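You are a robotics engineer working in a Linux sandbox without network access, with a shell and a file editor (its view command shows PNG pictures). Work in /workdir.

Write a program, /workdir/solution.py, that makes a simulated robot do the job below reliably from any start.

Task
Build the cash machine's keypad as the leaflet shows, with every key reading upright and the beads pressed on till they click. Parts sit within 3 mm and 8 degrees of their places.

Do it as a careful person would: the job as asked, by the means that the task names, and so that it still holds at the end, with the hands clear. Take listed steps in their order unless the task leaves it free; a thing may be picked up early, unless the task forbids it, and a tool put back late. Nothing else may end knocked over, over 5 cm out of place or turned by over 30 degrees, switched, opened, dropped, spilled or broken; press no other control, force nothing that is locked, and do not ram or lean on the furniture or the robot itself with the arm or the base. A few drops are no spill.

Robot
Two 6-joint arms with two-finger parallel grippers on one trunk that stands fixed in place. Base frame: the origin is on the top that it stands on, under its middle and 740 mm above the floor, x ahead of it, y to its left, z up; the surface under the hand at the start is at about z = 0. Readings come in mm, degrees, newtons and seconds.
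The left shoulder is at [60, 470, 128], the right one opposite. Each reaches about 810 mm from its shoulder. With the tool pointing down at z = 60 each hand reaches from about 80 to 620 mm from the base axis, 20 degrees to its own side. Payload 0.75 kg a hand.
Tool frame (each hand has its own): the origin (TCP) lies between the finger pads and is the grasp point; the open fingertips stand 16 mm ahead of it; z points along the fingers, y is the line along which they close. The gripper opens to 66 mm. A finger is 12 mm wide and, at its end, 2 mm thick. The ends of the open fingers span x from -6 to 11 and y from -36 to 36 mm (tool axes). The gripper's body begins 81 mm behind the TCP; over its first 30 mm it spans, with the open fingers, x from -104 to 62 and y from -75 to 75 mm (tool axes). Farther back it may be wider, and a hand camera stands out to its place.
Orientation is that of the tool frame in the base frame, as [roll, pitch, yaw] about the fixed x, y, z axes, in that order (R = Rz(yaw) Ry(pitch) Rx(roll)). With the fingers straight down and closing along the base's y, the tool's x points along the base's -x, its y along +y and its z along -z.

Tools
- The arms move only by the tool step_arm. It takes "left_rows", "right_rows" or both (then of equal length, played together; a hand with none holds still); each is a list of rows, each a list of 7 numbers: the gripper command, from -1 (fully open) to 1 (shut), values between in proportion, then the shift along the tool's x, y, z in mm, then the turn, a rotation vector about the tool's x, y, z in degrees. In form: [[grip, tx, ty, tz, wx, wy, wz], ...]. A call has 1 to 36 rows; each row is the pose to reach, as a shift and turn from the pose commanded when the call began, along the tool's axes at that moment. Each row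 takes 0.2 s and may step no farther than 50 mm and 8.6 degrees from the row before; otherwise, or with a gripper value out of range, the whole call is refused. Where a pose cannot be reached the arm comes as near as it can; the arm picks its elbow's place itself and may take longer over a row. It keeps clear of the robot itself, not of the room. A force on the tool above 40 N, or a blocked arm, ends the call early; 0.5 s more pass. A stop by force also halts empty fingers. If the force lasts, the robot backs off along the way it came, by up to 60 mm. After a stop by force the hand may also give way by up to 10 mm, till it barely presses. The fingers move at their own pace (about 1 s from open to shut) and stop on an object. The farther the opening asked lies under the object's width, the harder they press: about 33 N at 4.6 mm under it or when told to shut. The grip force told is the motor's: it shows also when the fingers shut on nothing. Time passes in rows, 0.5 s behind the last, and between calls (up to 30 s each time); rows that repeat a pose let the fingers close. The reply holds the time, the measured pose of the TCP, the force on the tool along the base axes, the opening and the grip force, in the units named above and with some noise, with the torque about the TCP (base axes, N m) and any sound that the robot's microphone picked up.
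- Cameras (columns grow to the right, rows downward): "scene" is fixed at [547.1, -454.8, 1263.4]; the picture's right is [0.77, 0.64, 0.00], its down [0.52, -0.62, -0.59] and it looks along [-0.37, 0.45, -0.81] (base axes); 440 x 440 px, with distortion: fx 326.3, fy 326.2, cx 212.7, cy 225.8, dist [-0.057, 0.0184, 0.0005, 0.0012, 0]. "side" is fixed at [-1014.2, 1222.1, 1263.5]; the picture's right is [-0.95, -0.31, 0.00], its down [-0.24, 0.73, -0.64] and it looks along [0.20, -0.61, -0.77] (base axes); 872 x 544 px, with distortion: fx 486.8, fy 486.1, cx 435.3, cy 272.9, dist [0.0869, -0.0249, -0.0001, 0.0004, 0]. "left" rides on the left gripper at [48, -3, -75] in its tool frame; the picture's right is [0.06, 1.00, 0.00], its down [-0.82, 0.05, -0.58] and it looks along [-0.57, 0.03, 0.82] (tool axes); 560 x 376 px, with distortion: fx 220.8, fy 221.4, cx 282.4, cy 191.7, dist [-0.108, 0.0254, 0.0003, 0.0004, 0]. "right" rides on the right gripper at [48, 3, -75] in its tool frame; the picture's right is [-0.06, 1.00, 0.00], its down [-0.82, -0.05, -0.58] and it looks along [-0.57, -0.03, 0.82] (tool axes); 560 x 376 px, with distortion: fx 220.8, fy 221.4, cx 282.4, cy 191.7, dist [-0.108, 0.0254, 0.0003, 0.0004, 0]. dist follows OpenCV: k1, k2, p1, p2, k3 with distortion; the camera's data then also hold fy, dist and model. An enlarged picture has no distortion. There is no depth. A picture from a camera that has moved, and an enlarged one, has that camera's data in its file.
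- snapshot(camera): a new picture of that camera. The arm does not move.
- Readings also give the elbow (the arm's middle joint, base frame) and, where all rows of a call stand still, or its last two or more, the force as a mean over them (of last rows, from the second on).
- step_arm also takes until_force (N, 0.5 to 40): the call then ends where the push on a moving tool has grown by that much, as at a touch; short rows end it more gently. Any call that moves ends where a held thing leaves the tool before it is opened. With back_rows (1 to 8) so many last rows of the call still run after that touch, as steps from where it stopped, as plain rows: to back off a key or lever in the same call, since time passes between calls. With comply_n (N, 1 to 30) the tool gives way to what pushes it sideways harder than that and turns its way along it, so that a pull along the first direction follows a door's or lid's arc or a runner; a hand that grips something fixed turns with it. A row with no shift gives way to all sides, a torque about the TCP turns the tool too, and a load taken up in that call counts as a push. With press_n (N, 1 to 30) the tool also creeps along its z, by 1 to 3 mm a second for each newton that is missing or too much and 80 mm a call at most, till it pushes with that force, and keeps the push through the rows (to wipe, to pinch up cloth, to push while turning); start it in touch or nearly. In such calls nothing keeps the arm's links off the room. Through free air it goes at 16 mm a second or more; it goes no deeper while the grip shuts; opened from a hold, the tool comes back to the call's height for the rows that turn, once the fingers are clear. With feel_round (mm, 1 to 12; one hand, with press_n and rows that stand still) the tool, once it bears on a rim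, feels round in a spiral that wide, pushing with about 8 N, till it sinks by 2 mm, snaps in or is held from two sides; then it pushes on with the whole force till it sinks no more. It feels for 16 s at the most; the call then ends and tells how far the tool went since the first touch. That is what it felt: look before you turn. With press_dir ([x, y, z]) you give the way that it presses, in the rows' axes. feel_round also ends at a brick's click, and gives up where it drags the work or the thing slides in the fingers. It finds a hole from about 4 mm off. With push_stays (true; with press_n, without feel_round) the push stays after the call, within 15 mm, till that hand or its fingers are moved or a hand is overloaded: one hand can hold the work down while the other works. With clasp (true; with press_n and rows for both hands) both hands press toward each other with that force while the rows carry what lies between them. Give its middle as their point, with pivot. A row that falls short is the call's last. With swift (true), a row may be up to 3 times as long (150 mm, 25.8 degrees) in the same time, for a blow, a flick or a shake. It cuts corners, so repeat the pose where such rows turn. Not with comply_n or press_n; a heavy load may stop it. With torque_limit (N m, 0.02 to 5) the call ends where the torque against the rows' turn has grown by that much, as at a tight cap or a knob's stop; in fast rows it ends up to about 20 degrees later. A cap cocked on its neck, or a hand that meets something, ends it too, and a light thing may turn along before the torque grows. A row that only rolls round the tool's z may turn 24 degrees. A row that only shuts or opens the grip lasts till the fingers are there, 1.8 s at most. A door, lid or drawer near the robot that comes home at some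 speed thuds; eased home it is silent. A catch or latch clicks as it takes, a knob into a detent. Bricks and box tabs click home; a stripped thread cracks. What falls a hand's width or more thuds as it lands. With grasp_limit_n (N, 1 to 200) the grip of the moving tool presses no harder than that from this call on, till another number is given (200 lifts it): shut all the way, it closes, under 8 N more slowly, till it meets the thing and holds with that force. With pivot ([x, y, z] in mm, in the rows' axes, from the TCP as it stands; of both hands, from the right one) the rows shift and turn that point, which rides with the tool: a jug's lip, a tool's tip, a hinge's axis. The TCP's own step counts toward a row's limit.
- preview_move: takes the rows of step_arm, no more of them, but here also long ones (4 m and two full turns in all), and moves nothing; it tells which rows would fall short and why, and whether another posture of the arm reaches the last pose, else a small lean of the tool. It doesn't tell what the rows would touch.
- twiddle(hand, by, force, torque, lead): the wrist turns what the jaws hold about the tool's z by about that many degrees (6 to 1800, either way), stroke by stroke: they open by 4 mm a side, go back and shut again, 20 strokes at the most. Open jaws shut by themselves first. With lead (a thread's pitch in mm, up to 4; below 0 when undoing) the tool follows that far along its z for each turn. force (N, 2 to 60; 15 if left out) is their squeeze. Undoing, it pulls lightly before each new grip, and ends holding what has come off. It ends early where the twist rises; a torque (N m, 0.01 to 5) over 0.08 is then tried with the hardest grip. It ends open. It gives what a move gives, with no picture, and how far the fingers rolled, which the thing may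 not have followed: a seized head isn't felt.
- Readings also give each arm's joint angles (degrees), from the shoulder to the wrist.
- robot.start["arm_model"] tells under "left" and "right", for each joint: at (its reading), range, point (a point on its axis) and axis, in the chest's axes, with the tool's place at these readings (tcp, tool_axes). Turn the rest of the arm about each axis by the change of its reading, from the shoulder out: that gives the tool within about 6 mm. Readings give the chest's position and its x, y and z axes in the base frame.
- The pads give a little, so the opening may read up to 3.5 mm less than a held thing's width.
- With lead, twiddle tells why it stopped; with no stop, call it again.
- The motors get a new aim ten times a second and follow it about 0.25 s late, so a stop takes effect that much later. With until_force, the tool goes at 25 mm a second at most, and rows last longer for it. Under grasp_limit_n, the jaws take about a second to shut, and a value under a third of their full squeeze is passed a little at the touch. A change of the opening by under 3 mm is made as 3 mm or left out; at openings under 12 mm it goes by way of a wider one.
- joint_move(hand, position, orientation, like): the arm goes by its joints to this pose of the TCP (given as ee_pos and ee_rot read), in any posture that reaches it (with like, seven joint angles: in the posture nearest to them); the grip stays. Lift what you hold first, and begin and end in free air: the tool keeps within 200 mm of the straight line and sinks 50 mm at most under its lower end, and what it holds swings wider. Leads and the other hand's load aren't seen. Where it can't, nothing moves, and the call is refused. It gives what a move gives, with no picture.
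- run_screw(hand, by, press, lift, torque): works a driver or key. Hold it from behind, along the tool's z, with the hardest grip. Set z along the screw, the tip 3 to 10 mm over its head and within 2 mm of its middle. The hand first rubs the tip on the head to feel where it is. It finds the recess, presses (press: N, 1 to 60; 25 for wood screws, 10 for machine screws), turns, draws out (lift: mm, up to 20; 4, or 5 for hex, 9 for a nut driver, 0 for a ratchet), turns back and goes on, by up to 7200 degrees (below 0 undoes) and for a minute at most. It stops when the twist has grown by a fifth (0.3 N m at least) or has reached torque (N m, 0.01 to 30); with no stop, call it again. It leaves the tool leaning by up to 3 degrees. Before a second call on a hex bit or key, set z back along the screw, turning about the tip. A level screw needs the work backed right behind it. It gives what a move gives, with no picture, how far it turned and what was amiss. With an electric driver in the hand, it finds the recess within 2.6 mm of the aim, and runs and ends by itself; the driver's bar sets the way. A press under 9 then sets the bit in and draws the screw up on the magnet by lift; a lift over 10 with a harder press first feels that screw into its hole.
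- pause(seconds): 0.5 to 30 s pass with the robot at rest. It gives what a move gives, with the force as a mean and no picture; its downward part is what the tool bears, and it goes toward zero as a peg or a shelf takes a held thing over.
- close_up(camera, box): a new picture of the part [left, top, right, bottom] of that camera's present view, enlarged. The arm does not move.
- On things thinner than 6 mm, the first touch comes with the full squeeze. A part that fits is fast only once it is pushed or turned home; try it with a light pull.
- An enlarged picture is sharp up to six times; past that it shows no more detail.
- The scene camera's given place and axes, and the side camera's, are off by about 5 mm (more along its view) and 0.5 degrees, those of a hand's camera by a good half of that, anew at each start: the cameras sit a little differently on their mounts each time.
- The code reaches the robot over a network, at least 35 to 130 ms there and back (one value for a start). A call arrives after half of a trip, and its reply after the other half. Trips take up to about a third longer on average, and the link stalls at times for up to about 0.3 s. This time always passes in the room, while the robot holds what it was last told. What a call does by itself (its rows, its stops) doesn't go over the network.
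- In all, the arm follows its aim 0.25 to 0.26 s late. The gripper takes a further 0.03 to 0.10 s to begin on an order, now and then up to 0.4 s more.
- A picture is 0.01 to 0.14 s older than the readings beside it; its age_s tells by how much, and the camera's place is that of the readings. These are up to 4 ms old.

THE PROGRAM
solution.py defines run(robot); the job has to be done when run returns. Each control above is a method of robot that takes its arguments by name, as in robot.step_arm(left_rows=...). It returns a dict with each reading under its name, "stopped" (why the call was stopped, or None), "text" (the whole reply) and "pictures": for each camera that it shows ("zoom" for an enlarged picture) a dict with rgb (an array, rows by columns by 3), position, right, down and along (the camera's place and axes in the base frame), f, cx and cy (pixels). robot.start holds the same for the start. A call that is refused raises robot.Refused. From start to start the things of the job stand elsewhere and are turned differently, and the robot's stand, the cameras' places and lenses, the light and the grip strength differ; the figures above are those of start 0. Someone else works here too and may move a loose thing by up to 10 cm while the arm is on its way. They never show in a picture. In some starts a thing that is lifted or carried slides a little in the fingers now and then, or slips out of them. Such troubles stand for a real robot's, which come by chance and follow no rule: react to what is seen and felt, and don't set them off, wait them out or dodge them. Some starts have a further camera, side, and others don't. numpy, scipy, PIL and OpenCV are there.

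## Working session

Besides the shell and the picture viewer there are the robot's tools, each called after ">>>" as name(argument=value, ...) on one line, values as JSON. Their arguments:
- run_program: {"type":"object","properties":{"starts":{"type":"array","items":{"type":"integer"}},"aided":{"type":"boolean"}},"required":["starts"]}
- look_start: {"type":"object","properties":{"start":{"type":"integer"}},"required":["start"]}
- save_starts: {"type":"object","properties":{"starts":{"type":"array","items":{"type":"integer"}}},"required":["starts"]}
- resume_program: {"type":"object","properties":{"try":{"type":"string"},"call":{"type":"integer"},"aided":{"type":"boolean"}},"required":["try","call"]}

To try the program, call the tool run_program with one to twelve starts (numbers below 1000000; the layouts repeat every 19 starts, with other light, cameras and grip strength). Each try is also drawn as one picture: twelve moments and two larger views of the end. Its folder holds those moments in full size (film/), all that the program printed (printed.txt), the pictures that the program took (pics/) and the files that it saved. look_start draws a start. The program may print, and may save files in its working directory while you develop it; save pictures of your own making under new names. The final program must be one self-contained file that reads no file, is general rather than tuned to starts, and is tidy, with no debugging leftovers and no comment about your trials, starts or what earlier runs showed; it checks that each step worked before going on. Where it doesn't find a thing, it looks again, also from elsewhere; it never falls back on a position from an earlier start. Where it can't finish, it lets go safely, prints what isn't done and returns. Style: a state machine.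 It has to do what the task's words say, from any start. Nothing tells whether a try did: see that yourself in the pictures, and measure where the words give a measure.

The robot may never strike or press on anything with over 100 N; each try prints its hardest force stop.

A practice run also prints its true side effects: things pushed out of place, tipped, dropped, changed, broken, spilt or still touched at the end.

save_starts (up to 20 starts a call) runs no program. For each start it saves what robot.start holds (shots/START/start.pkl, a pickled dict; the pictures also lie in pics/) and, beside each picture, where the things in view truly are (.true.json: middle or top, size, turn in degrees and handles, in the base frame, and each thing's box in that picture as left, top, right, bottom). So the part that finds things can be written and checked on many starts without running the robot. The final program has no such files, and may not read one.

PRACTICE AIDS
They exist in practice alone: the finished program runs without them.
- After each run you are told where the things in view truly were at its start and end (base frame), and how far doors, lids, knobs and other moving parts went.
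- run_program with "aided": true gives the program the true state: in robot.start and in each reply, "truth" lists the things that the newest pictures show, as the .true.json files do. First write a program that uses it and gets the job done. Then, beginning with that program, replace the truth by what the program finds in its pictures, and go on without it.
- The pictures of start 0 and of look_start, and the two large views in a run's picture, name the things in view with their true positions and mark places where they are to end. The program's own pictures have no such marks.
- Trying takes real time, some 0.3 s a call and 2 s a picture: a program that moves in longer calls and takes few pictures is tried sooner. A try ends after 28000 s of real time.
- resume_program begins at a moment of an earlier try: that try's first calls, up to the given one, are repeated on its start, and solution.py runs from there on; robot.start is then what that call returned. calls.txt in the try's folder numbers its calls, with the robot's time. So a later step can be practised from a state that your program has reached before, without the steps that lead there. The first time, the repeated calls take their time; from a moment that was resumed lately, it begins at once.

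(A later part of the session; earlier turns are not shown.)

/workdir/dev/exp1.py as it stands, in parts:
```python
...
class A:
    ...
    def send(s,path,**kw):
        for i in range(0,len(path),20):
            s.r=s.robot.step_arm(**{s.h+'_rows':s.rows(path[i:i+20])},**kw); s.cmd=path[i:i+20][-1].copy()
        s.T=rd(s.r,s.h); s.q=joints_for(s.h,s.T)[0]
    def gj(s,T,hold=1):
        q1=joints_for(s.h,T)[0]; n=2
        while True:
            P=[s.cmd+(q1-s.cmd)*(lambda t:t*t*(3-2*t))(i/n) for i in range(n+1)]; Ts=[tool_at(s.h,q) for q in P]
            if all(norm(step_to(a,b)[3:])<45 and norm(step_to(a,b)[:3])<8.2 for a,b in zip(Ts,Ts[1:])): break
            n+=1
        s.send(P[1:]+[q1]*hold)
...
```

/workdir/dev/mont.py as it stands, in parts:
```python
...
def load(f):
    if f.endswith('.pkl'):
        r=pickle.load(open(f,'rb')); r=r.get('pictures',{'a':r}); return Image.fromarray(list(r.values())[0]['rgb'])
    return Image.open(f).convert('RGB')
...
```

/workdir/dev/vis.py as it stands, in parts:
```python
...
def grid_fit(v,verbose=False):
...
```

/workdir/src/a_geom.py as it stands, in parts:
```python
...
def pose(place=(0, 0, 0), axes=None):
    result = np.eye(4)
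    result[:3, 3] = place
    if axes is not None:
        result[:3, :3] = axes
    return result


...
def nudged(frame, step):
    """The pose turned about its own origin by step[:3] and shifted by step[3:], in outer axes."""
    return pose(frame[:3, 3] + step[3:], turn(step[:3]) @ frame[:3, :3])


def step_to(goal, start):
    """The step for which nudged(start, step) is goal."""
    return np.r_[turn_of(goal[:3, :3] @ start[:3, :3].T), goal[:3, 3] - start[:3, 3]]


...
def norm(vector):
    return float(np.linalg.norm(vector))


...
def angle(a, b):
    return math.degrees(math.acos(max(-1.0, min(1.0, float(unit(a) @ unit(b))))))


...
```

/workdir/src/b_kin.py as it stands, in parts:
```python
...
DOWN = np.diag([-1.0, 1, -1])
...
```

View /workdir/v/a.png

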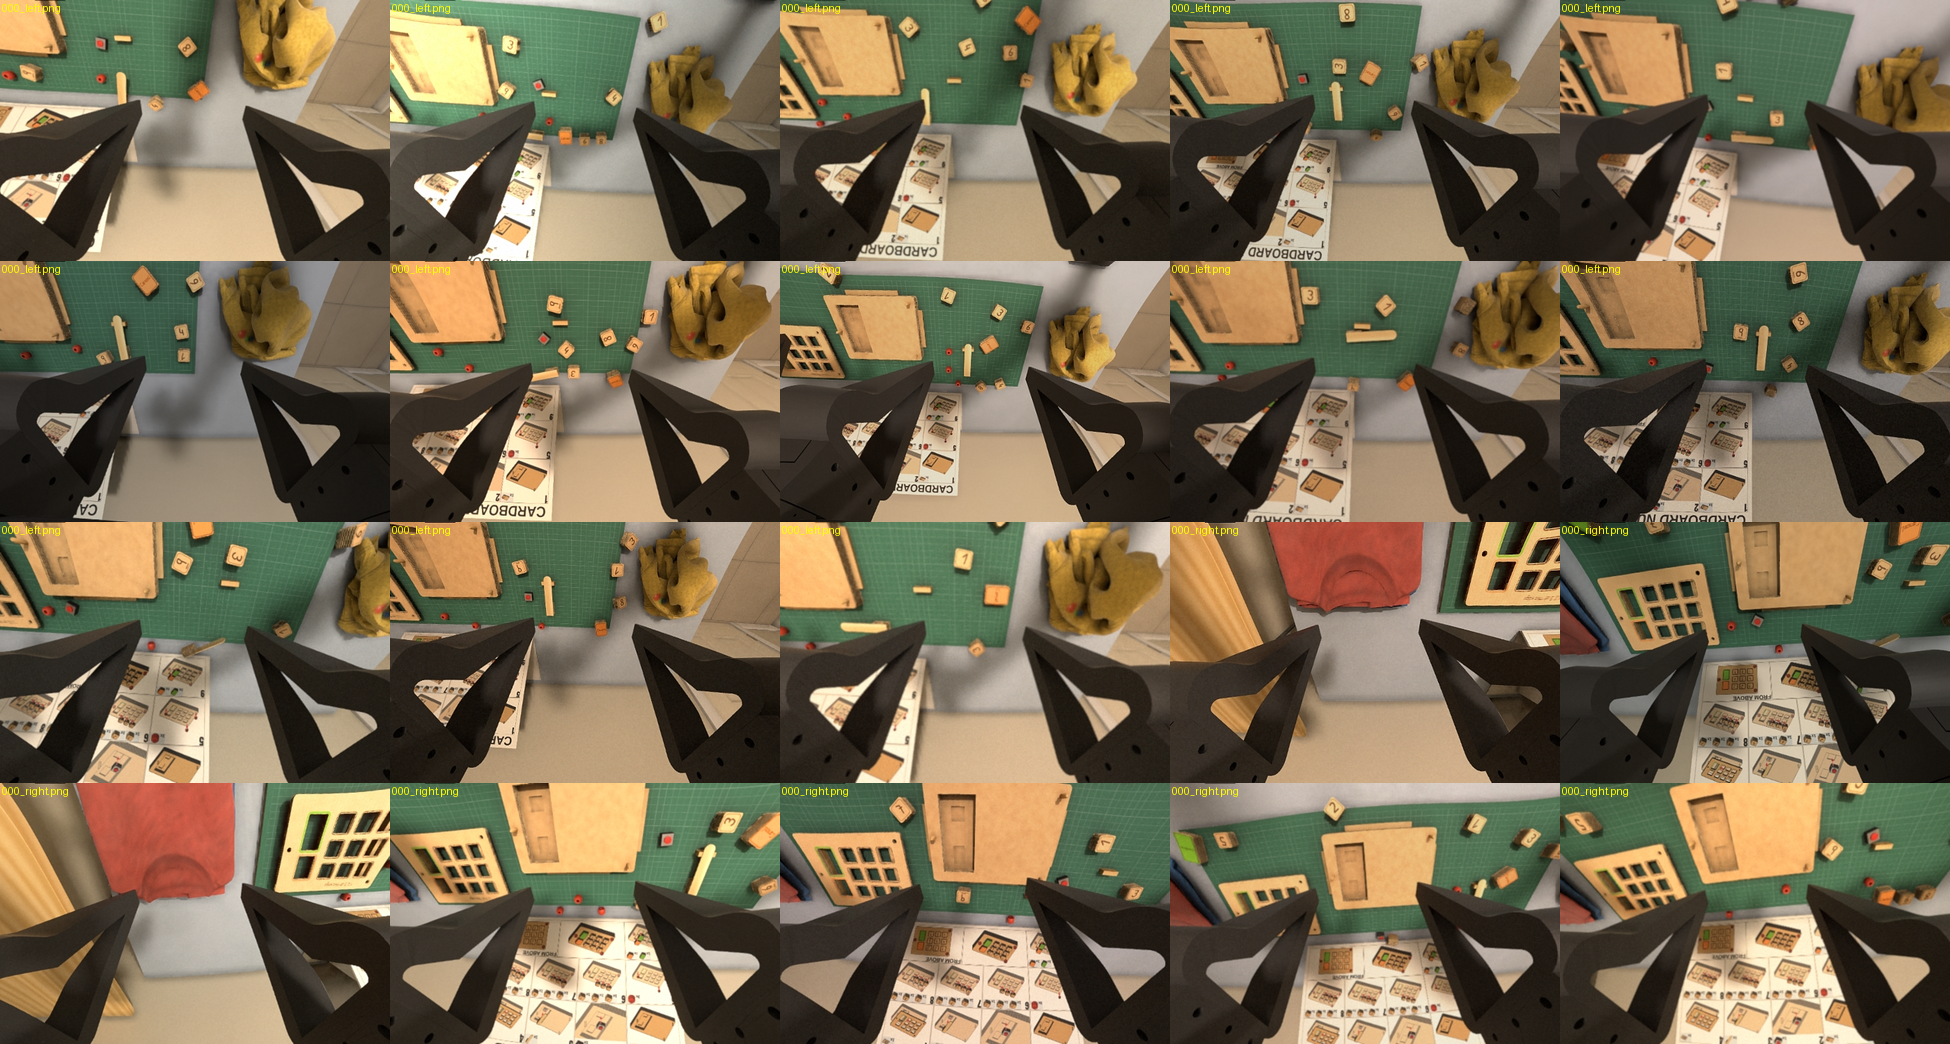

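```bash
cd /workdir/dev; cat > exp2.py <<'E'
from exp1 import *
def run(robot):
    sys.stdout=open('log.txt','w'); np.set_printoptions(suppress=True,precision=2,linewidth=200)
    arms={h:A(robot,h) for h in('left','right')}
    for h,sg in(('left',1),('right',-1)): arms[h].gj(pose((250,sg*430,220),DOWN))
    h='right'; a=arms[h]; a.gj(pose((330,-100,130),DOWN)); robot.pause(seconds=20); a.send([a.cmd])
    for j,step in ((4,.15),(4,.5),(3,.15),(1,.3),(2,.25),(5,.2),(0,.1)):
      for n,hold in ((1,0),(3,2)):
        out=[]
        for k in range(10):
            q0=a.q.copy(); d=np.eye(6)[j]*step*(1 if k<5 else -1)
            a.send([a.cmd+d*(i+1)/n for i in range(n)]+[a.cmd+d]*hold); out.append(a.q-q0)
        out=np.array(out); print(j,step,n,hold,out[:,j],'others rms',np.sqrt((out**2).mean(0)))
    for k in range(8):
        a.g=(0,.2)[k%2]; q0=a.q.copy(); a.send([a.cmd]*2); print('grip',a.q-q0,a.r[h+'_ft_force'],a.r[h+'_wrist_torque'])
    sys.stdout.flush()
E
```

```text
(no output)
```

>>> run_program(starts=[2], aided=true)

```text
start 2: the program ran to its end; ended at 206 s after 153 calls; force stops 0; side effects: none; picture: runs/010_start2/film.png
truly, at the start (base frame, mm): push switch middle [429.0, 1.0, 16.0], turned 124.0 degrees; spring stick middle [342.0, 183.0, 16.0], turned -174.0 degrees; key frame middle [350.0, -315.0, 23.0], turned -90.0 degrees; number one key middle [287.0, 205.0, 19.0], turned 48.0 degrees; number two key middle [88.0, -91.0, 11.0], turned 79.0 degrees; number three key middle [275.0, 74.0, 19.0], turned 90.0 degrees; number four key middle [276.0, 356.0, 13.0], turned 159.0 degrees; number five key middle [144.0, -329.0, 13.0], turned -104.0 degrees; number six key middle [138.0, 233.0, 13.0], turned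 -87.0 degrees; number seven key middle [142.0, -220.0, 13.0], turned -106.0 degrees; number eight key middle [360.0, 377.0, 11.0], turned -18.0 degrees; number nine key middle [459.0, 148.0, 14.0], turned -98.0 degrees; cancel key middle [443.0, 273.0, 19.0], turned 52.0 degrees; confirm key middle [229.0, -424.0, 19.0], turned 71.0 degrees; red bead middle [454.0, -189.0, 8.0], turned -128.0 degrees; red bead middle [415.0, -141.0, 16.0], turned -44.0 degrees
truly, at the end (base frame, mm): push switch middle [429.0, 1.0, 16.0], turned 124.0 degrees; spring stick middle [342.0, 183.0, 16.0], turned -174.0 degrees; key frame middle [350.0, -315.0, 23.0], turned -90.0 degrees; number one key middle [287.0, 205.0, 19.0], turned 48.0 degrees; number two key middle [88.0, -91.0, 11.0], turned 79.0 degrees; number three key middle [275.0, 74.0, 19.0], turned 90.0 degrees; number four key middle [276.0, 356.0, 13.0], turned 159.0 degrees; number five key middle [144.0, -329.0, 13.0], turned -104.0 degrees; number six key middle [138.0, 233.0, 13.0], turned -87.0 degrees; number seven key middle [142.0, -220.0, 13.0], turned -106.0 degrees; number eight key middle [360.0, 377.0, 11.0], turned -18.0 degrees; number nine key middle [459.0, 148.0, 14.0], turned -98.0 degrees; cancel key middle [443.0, 273.0, 19.0], turned 52.0 degrees; confirm key middle [229.0, -424.0, 19.0], turned 71.0 degrees; red bead middle [454.0, -189.0, 8.0], turned -128.0 degrees; red bead middle [415.0, -141.0, 16.0], turned -44.0 degrees
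```

```bash
cd /workdir; cat runs/010_start2/log.txt
```

```text
4 0.15 1 0 [-0.01 -0.01  0.22  0.   -0.02 -0.09  0.06  0.    0.01  0.  ] others rms [0.01 0.03 0.06 0.03 0.08 0.02]
4 0.15 3 2 [-0.01  0.02 -0.02  0.06 -0.03  0.04  0.25  0.05 -0.51  0.08] others rms [0.03 0.03 0.05 0.04 0.18 0.03]
4 0.5 1 0 [ 0.07  0.88 -0.01  0.51  0.36  0.32 -0.45 -0.33 -0.51 -0.55] others rms [0.04 0.04 0.07 0.07 0.46 0.1 ]
4 0.5 3 2 [-0.2   0.26  0.69  0.46  0.49 -0.03 -0.29 -0.48 -0.34 -0.4 ] others rms [0.02 0.04 0.08 0.06 0.4  0.03]
3 0.15 1 0 [ 0.    0.26  0.    0.18  0.    0.    0.    0.06 -0.22  0.  ] others rms [0.02 0.03 0.05 0.12 0.12 0.06]
3 0.15 3 2 [ 0.    0.   -0.    0.    0.    0.   -0.    0.    0.   -0.16] others rms [0.01 0.02 0.02 0.05 0.04 0.1 ]
1 0.3 1 0 [-0.01  0.02  0.21  0.27  0.29  0.1  -0.01  0.04 -0.04 -0.01] others rms [0.02 0.15 0.07 0.1  0.13 0.04]
1 0.3 3 2 [-0.04 -0.02  0.03  0.11 -0.    0.04  0.03 -0.02 -0.05 -0.04] others rms [0.02 0.05 0.06 0.07 0.17 0.05]
2 0.25 1 0 [ 0.08  0.36  0.43  0.01  0.28 -0.04  0.03 -0.46 -0.11 -0.03] others rms [0.02 0.04 0.25 0.1  0.12 0.05]
2 0.25 3 2 [-0.08  0.09  0.49 -0.01  0.01  0.02  0.   -0.44 -0.1  -0.45] others rms [0.01 0.04 0.26 0.03 0.14 0.04]
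5 0.2 1 0 [ 0.29  0.01  0.3  -0.01  0.3   0.    0.07 -0.05 -0.37  0.  ] others rms [0.02 0.03 0.05 0.03 0.06 0.2 ]
5 0.2 3 2 [ 0.   -0.02  0.    0.54  0.01  0.01 -0.01 -0.48 -0.03 -0.3 ] others rms [0.01 0.02 0.03 0.07 0.06 0.25]
0 0.1 1 0 [ 0.04  0.01  0.04  0.22  0.02  0.02  0.   -0.02 -0.2  -0.01] others rms [0.1  0.03 0.08 0.03 0.1  0.1 ]
0 0.1 3 2 [ 0.    0.    0.01  0.07  0.13  0.    0.    0.   -0.1  -0.01] others rms [0.05 0.01 0.02 0.   0.01 0.05]
grip [-0.14 -0.02 -0.01  0.    0.03  0.06] [-1.8, -1.6, -1.4] [0.11, -0.18, 0.01]
grip [-0.02  0.01 -0.01 -0.14  0.03  0.01] [3.4, 4.2, 0.8] [-0.19, 0.23, -0.05]
grip [ 0.02  0.   -0.01  0.    0.    0.02] [-2.6, -4.0, -2.4] [0.18, -0.23, -0.01]
grip [-0.02 -0.04  0.05  0.06 -0.09 -0.03] [-2.1, -4.0, -1.9] [0.19, -0.26, 0.04]
grip [-0.03  0.03 -0.05  0.08  0.08 -0.04] [0.7, 1.5, 0.6] [0.07, -0.16, 0.03]
grip [ 0.02 -0.02  0.04  0.   -0.01  0.02] [0.4, 1.1, 0.5] [0.09, -0.19, 0.0]
grip [ 0.02  0.   -0.01  0.    0.    0.02] [0.6, 0.5, -0.5] [0.07, -0.12, 0.01]
grip [-0.02  0.01 -0.01 -0.14  0.03  0.01] [2.2, 1.6, 0.5] [-0.18, 0.23, -0.01]
```

```bash
cd /workdir
cat > src/c_view.py <<'E'

# ---------------------------------------------------------------- pictures

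MAT_TOP = 8.0
GRID = 10.0


def camera_pose(picture):
    u, _, vt = np.linalg.svd(np.stack([picture["right"], picture["down"], picture["along"]], 1))
    return pose(picture["position"], u @ vt)


def blur(image, sigma):
    return cv2.GaussianBlur(image, (0, 0), sigma)


def disc(radius):
    size = 2 * max(1, int(round(radius))) + 1
    return cv2.getStructuringElement(cv2.MORPH_ELLIPSE, (size, size))


def morph(mask, operation, radius):
    return cv2.morphologyEx(mask.astype(np.uint8), operation, disc(radius)) > 0


def lookup(image, uv, outside=0.0):
    """Bilinear samples of an image at pixel positions of any shape."""
    points = np.asarray(uv, np.float32).reshape(-1, 2)
    count = len(points)
    padded = np.zeros((count // 512 + 1, 512, 2), np.float32)
    padded.reshape(-1, 2)[:count] = points
    values = cv2.remap(image, padded, None, cv2.INTER_LINEAR, borderValue=(outside,) * 4)
    return values.reshape(-1, *image.shape[2:])[:count].reshape(*np.shape(uv)[:-1], *image.shape[2:])


class View:
    """A picture, the best known pose of its camera, and the pixels that the hand hides."""

    def __init__(self, picture, camera):
        self.rgb = picture["rgb"].astype(np.float32)
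        self.shape = self.rgb.shape[:2]
        self.focal = np.array([picture["f"], picture.get("fy", picture["f"])])
        self.centre = np.array([picture["cx"], picture["cy"]]) - 0.5
        self.lens = np.array(picture.get("dist", np.zeros(5)), float)
        self.camera = camera
        self.hidden = np.zeros(self.shape, bool)
        self._cache = {}

    @property
    def eye(self):
        return self.camera[:3, 3]

    def local(self, points):
        return (np.asarray(points, float) - self.eye) @ self.camera[:3, :3]

    def project(self, points):
        local = self.local(points)
        xy = local[..., :2] / np.maximum(local[..., 2:], 1e-3)
        if self.lens.any():
            k1, k2, p1, p2, _ = self.lens
            x, y = np.moveaxis(np.clip(xy, -4, 4), -1, 0)
            r2 = x * x + y * y
            bend = 1 + k1 * r2 + k2 * r2 * r2
            xy = np.stack([x * bend + 2 * p1 * x * y + p2 * (r2 + 2 * x * x),
                           y * bend + p1 * (r2 + 2 * y * y) + 2 * p2 * x * y], -1)
        return xy * self.focal + self.centre

    def rays(self, uv):
        """Camera-frame rays, with z = 1, through pixels."""
        uv = np.asarray(uv, float)
        matrix = np.array([[self.focal[0], 0, self.centre[0]], [0, self.focal[1], self.centre[1]], [0, 0, 1]])
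        xy = cv2.undistortPointsIter(uv.reshape(-1, 1, 2), matrix, self.lens, None, None, (3, 20, 1e-6))
        return np.concatenate([xy.reshape(uv.shape), np.ones(uv.shape[:-1] + (1,))], -1)

    def on_level(self, uv, height):
        """Where the rays through pixels meet a level plane."""
        rays = self.rays(uv) @ self.camera[:3, :3].T
        return self.eye + rays * ((height - self.eye[2]) / np.minimum(rays[..., 2:], -1e-3))

    def scale(self, point):
        """Pixels per millimetre at a point."""
        return self.focal[0] / max(self.local(point)[2], 20.0)

    def free(self, uv, border=2):
        """Whether pixels lie in the picture and are not hidden."""
        inside = (uv >= border).all(-1) & (uv < np.array(self.shape[::-1]) - 1 - border).all(-1)
        column, row = np.moveaxis(np.where(inside[..., None], uv + 0.5, 0).astype(int), -1, 0)
        return inside & ~self.hidden[row, column]

    def cover(self, *hulls):
        """Mask of the pixels that convex bodies cover."""
        mask = np.zeros(self.shape, np.uint8)
        for points in hulls:
            local = self.local(points)
            points = points[local[:, 2] > 0.3 * np.linalg.norm(local, axis=1)]
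            if len(points) > 2:
                uv = np.clip(self.project(points), -4000, 4000)
                cv2.fillConvexPoly(mask, cv2.convexHull(np.round(uv).astype(np.int32)), 1)
        return mask > 0

    def _cached(self, name, make):
        if name not in self._cache:
            self._cache[name] = make()
        return self._cache[name]

    @property
    def log(self):
        return self._cached("log", lambda: np.log(self.rgb + 6))

    @property
    def grey(self):
        return self._cached("grey", lambda: self.log @ np.float32([0.4, 0.45, 0.15]))

    @property
    def colours(self):
        return self._cached("colours", lambda: Colours(self.rgb))


class Colours:
    """Masks of the colours on the bench, from the red and blue shares of each pixel."""

    def __init__(self, rgb):
        smooth = blur(rgb, 0.9)
        logs = np.log(smooth + 3)
        red, blue = logs[..., 0] - logs[..., 1], logs[..., 2] - logs[..., 1]
        self.light = smooth.max(-1)
        self.warmth = red - blue
        self.mat = (red < -0.15) & (blue < -0.08) & (blue > -0.6) & (self.warmth < 0.25)
        self.lime = (red < 0.0) & (blue < -0.7)
        self.red = (red > 0.6) & (blue > -0.5 * red - 0.15)
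        self.orange = (red > 0.45) & (blue < -0.5 * red - 0.3) & ~self.red
        self.yellow = (red > 0.1) & (red < 0.48) & (blue < -0.76)
        self.warm = (self.warmth > np.where(self.light > 250, 0.27, 0.42)) & ~self.mat
        self.grey = (np.abs(self.warmth - 0.1) < 0.24) & (red > -0.15)


def grid_pose(view):
    """Camera pose that makes the mat's ruling square, its covariance, and where the heavy lines are."""
    mat = morph(view.colours.mat & ~view.hidden, cv2.MORPH_ERODE, 2)
    if mat.sum() < 2500:
        return None
    light, weight = np.log(view.rgb.sum(2) + 10), mat.astype(np.float32)
    sigma = float(np.clip(view.focal[0] * 2 / max(view.eye[2], 60), 1.5, 6))
    relief = np.clip(light - blur(light * weight, sigma) / (blur(weight, sigma) + 1e-4), -0.12, 0.3)
    rows, columns = np.nonzero(mat)
    chosen = np.random.default_rng(0).permutation(len(rows))[:30000]
    rows, columns = rows[chosen], columns[chosen]
    rays, relief = view.rays(np.c_[columns, rows]), relief[rows, columns]
    camera = view.camera
    for absolute in (False,) * 4 + (True,) * 3:
        world = rays @ camera[:3, :3].T
        sink = np.maximum(-world[:, 2], 1e-3)
        depth = (camera[2, 3] - MAT_TOP) / sink
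        sharp = depth / view.focal[0] * np.linalg.norm(world, axis=1) / sink < 2.6
        if sharp.sum() < 1500:
            return None
        spots = (camera[:2, 3] + world[:, :2] * depth[:, None])[sharp]
        design, misses, trust = _grid_equations(camera, spots, relief[sharp], absolute)
        if len(misses) < 100:
            return None
        weights = trust ** 2
        for spread in (2.0, 1.0, 0.5, 0.3, 0.3):
            normal = design.T @ (design * weights[:, None]) + np.diag([0.3] * 3 + [1e-3, 1e-3, 1e-2])
            step = np.linalg.solve(normal, design.T @ (weights * misses))
            left = misses - design @ step
            weights = trust ** 2 / (1 + (left / spread) ** 2) ** 2
        camera = nudged(camera, step)
    if np.mean(np.abs(left) < 0.5) < 0.75:
        return None
    heavy = []
    for values in spots.T:
        line = np.round(values / GRID)
        near = np.abs(values - GRID * line) < 1
        index = line[near].astype(int) % 5
        strength = np.bincount(index, relief[sharp][near], 5) / (np.bincount(index, None, 5) + 20)
        second, best = np.sort(strength)[-2:]
        heavy.append(GRID * np.argmax(strength) if second < 0.85 * best else None)
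    return camera, 70 * np.linalg.inv(normal), heavy


def _grid_equations(camera, spots, relief, absolute):
    """Linear equations for a camera step from the local phase of the ruling in 5 mm cells."""
    cells = ((spots - spots.min(0)) / 5).astype(int)
    shape = cells.max(0) + 1
    index = cells[:, 0] * shape[1] + cells[:, 1]

    def gather(values):
        sums = np.bincount(index, values, shape.prod()).reshape(shape)
        return cv2.GaussianBlur(sums, (0, 0), 1.5, borderType=cv2.BORDER_CONSTANT)

    wave = 2 * np.pi / GRID
    count = gather(np.ones(len(relief))) + 1e-6
    noise = np.sqrt(gather(relief ** 2) / 28 + 1e-9)
    arm = np.stack([gather(spots[:, 0]) / count, gather(spots[:, 1]) / count, np.full(shape, MAT_TOP)], -1)
    arm -= camera[:3, 3]
    motion = np.stack([np.radians(np.cross(axis, arm)) for axis in np.eye(3)]
                      + [np.broadcast_to(axis, arm.shape) for axis in np.eye(3)], -1)
    equations = []
    for axis in range(2):
        phasor = gather(relief * np.cos(wave * spots[:, axis])) + 1j * gather(relief * np.sin(wave * spots[:, axis]))
        clear = np.minimum(np.abs(phasor) / noise, 8) * (count > 5)
        slope = motion[..., axis, :] - motion[..., 2, :] * arm[..., axis, None] / arm[..., 2:]
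        if absolute:
            use = clear > 2.5
            mean = np.angle((phasor / np.abs(phasor + 1e-12) * clear ** 2)[use].sum())
            equations.append((slope[use], -(np.angle(phasor * np.exp(-1j * mean))[use] + mean) / wave, clear[use]))
            continue
        for a, b in ((np.s_[2:, :], np.s_[:-2, :]), (np.s_[:, 2:], np.s_[:, :-2])):
            both = np.minimum(clear[a], clear[b])
            use = both > 2.5
            equations.append(((slope[a] - slope[b])[use], -np.angle(phasor[a] * phasor[b].conj())[use] / wave, both[use]))
    return [np.concatenate(column) for column in zip(*equations)]

E
cat > dev/build.sh <<'E'
#!/bin/sh
cd /workdir && python3 - <<'P'
import glob,re
t='\n'.join(open(f).read() for f in sorted(glob.glob('src/*.py')))
t=re.sub(r'\n{4,}','\n\n\n',t).rstrip()+'\n'
open('dev/core.py','w').write(t)
P
E
chmod +x dev/build.sh; dev/build.sh; cd dev; python3 - <<'E'
from core import *
import pickle,glob,time,vis
np.set_printoptions(suppress=True,precision=2,linewidth=200)
n=0
for f in sorted(glob.glob('../runs/005_start5/[on]*.pkl')+glob.glob('../runs/008_start?/leaf*.pkl')):
    p=list(pickle.load(open(f,'rb'))['pictures'].values())[0]
    v=View(p,camera_pose(p)); t=time.time(); g=grid_pose(v); t=time.time()-t
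    o=vis.grid_fit(vis.View(p))
    print(f[-20:],'%.2f'%t,None if g is None else (step_to(g[0],v.camera),np.sqrt(np.diag(g[1])),[h and float(h) for h in g[2]]),None if o is None else round(o['good'],2))
E
```

```text
ns/005_start5/n0.pkl 0.08 None 0.77
ns/005_start5/n1.pkl 0.08 (array([-1.33,  0.92,  1.84, -1.39,  2.  , -2.22]), array([0.08, 0.17, 0.07, 0.49, 0.16, 0.36]), [30.0, 20.0]) 0.91
s/005_start5/n10.pkl 0.07 (array([-0.38,  2.28, -2.03,  3.99,  4.81,  6.14]), array([0.03, 0.04, 0.03, 0.16, 0.22, 0.16]), [40.0, 30.0]) 0.89
s/005_start5/n11.pkl 0.08 (array([-1.  ,  1.34,  1.68, -2.21,  1.61, -3.53]), array([0.08, 0.09, 0.05, 0.29, 0.29, 0.21]), [30.0, 20.0]) 0.83
s/005_start5/n12.pkl 0.08 (array([-0.82,  1.36,  1.8 , -2.48,  1.36, -3.74]), array([0.09, 0.09, 0.06, 0.24, 0.33, 0.26]), [30.0, 20.0]) 0.91
s/005_start5/n13.pkl 0.08 (array([ 1.85,  1.69, -2.46,  0.66,  3.46,  5.76]), array([0.09, 0.17, 0.05, 0.49, 0.26, 0.46]), [40.0, 20.0]) 0.8
s/005_start5/n14.pkl 0.07 None 0.51
s/005_start5/n15.pkl 0.03 (array([-3.58, -0.76, -3.08, -6.91,  3.39, 27.65]), array([ 3.32,  3.62,  0.72, 10.55,  1.57, 16.68]), [40.0, 30.0]) 0.92
ns/005_start5/n2.pkl 0.06 None 0.69
ns/005_start5/n3.pkl 0.07 (array([-1.56,  0.41,  1.85, -4.18,  1.68, -3.46]), array([0.08, 0.2 , 0.07, 0.62, 0.2 , 0.33]), [30.0, 20.0]) 0.91
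ns/005_start5/n4.pkl 0.07 (array([-0.87,  2.05, -2.54,  2.77, -4.6 ,  5.82]), array([0.07, 0.08, 0.05, 0.18, 0.37, 0.32]), [40.0, 20.0]) 0.87
ns/005_start5/n5.pkl 0.08 (array([-1.01,  1.13,  1.91, -3.26,  1.27, -3.66]), array([0.08, 0.09, 0.05, 0.29, 0.29, 0.18]), [30.0, 20.0]) 0.91
ns/005_start5/n6.pkl 0.08 (array([-0.48,  1.3 ,  1.96, -3.11,  1.2 , -4.39]), array([0.12, 0.1 , 0.07, 0.2 , 0.49, 0.33]), [30.0, 20.0]) 0.92
ns/005_start5/n7.pkl 0.07 (array([ 0.51,  2.18, -2.52, -0.2 , -1.18,  5.86]), array([0.08, 0.14, 0.06, 0.37, 0.32, 0.38]), [40.0, 20.0]) 0.89
ns/005_start5/n8.pkl 0.07 (array([-1.34,  0.86,  2.01, -4.03,  0.47, -3.84]), array([0.06, 0.05, 0.05, 0.24, 0.18, 0.28]), [30.0, 20.0]) 0.94
ns/005_start5/n9.pkl 0.08 (array([ 0.87,  2.03, -2.54,  0.13, -0.66,  6.14]), array([0.1 , 0.16, 0.06, 0.49, 0.33, 0.28]), [40.0, 20.0]) 0.91
s/005_start5/ov0.pkl 0.07 (array([-1.74,  0.22,  1.17, -4.91,  2.32, -3.17]), array([0.07, 0.1 , 0.03, 0.6 , 0.31, 0.49]), [30.0, 20.0]) 0.92
s/005_start5/ov1.pkl 0.08 (array([-1.27,  0.88,  0.85, -3.95,  3.18, -2.56]), array([0.06, 0.2 , 0.02, 1.08, 0.38, 0.14]), [30.0, 20.0]) 0.91
s/005_start5/ov2.pkl 0.07 (array([-1.54,  0.67,  1.24, -5.45,  1.7 , -3.59]), array([0.11, 0.11, 0.04, 0.64, 0.55, 0.46]), [30.0, 20.0]) 0.93
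s/005_start5/ov3.pkl 0.08 None 0.68
s/005_start5/ov4.pkl 0.06 (array([ 1.98,  1.79, -1.11,  5.29, -0.12,  8.53]), array([0.09, 0.19, 0.04, 1.15, 0.52, 0.45]), [40.0, 20.0]) 0.88
s/005_start5/ov5.pkl 0.08 (array([ 0.76,  2.44, -0.68, -4.34, -1.93,  8.61]), array([0.04, 0.1 , 0.02, 0.6 , 0.27, 0.14]), [30.0, 20.0]) 0.91
s/005_start5/ov6.pkl 0.06 (array([ 2.66,  1.73, -1.24,  1.64, -6.1 ,  8.08]), array([0.1 , 0.52, 0.03, 2.89, 0.58, 0.49]), [40.0, 20.0]) 0.88
s/005_start5/ov7.pkl 0.08 (array([-0.22,  2.55, -0.84, -3.63, -0.69,  9.02]), array([0.02, 0.05, 0.01, 0.29, 0.21, 0.11]), [30.0, 20.0]) 0.97
tart2/leaf_left0.pkl 0.06 (array([ 1.67, -0.65, -0.69, -3.35, -0.02,  3.08]), array([0.08, 0.08, 0.06, 0.59, 0.32, 0.47]), [30.0, 20.0]) 0.98
tart2/leaf_left1.pkl 0.08 (array([ 0.09, -1.45, -0.95,  5.06, -1.68,  2.97]), array([0.03, 0.11, 0.03, 0.47, 0.23, 0.33]), [40.0, 20.0]) 0.93
art2/leaf_right0.pkl 0.05 (array([-2.61,  1.91,  2.44, -3.98,  1.6 , -2.03]), array([0.13, 0.2 , 0.09, 1.09, 0.52, 0.77]), [30.0, 20.0]) 0.92
art2/leaf_right1.pkl 0.05 (array([-2.26, -2.02,  1.11, -1.61,  1.71, -1.4 ]), array([0.09, 0.16, 0.06, 0.8 , 0.48, 0.67]), [30.0, 20.0]) 0.88
tart3/leaf_left0.pkl 0.04 (array([ 2.55,  0.19, -0.76,  4.54,  0.8 , -0.97]), array([0.25, 0.3 , 0.31, 2.72, 0.92, 1.42]), [40.0, 20.0]) 0.92
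tart3/leaf_left1.pkl 0.07 (array([ 1.53, -2.71, -1.11,  6.59, -2.59, -1.1 ]), array([0.07, 0.11, 0.06, 0.52, 0.46, 0.41]), [40.0, 20.0]) 0.92
art3/leaf_right0.pkl 0.05 (array([ 0.53, -1.31, -3.88,  0.74,  0.6 ,  0.14]), array([0.23, 0.23, 0.12, 1.25, 0.69, 1.38]), [40.0, 20.0]) 0.87
art3/leaf_right1.pkl 0.07 (array([ 3.5 , -0.23, -1.86,  0.95, -3.3 , -1.36]), array([0.03, 0.05, 0.03, 0.27, 0.26, 0.14]), [40.0, 10.0]) 0.88
```

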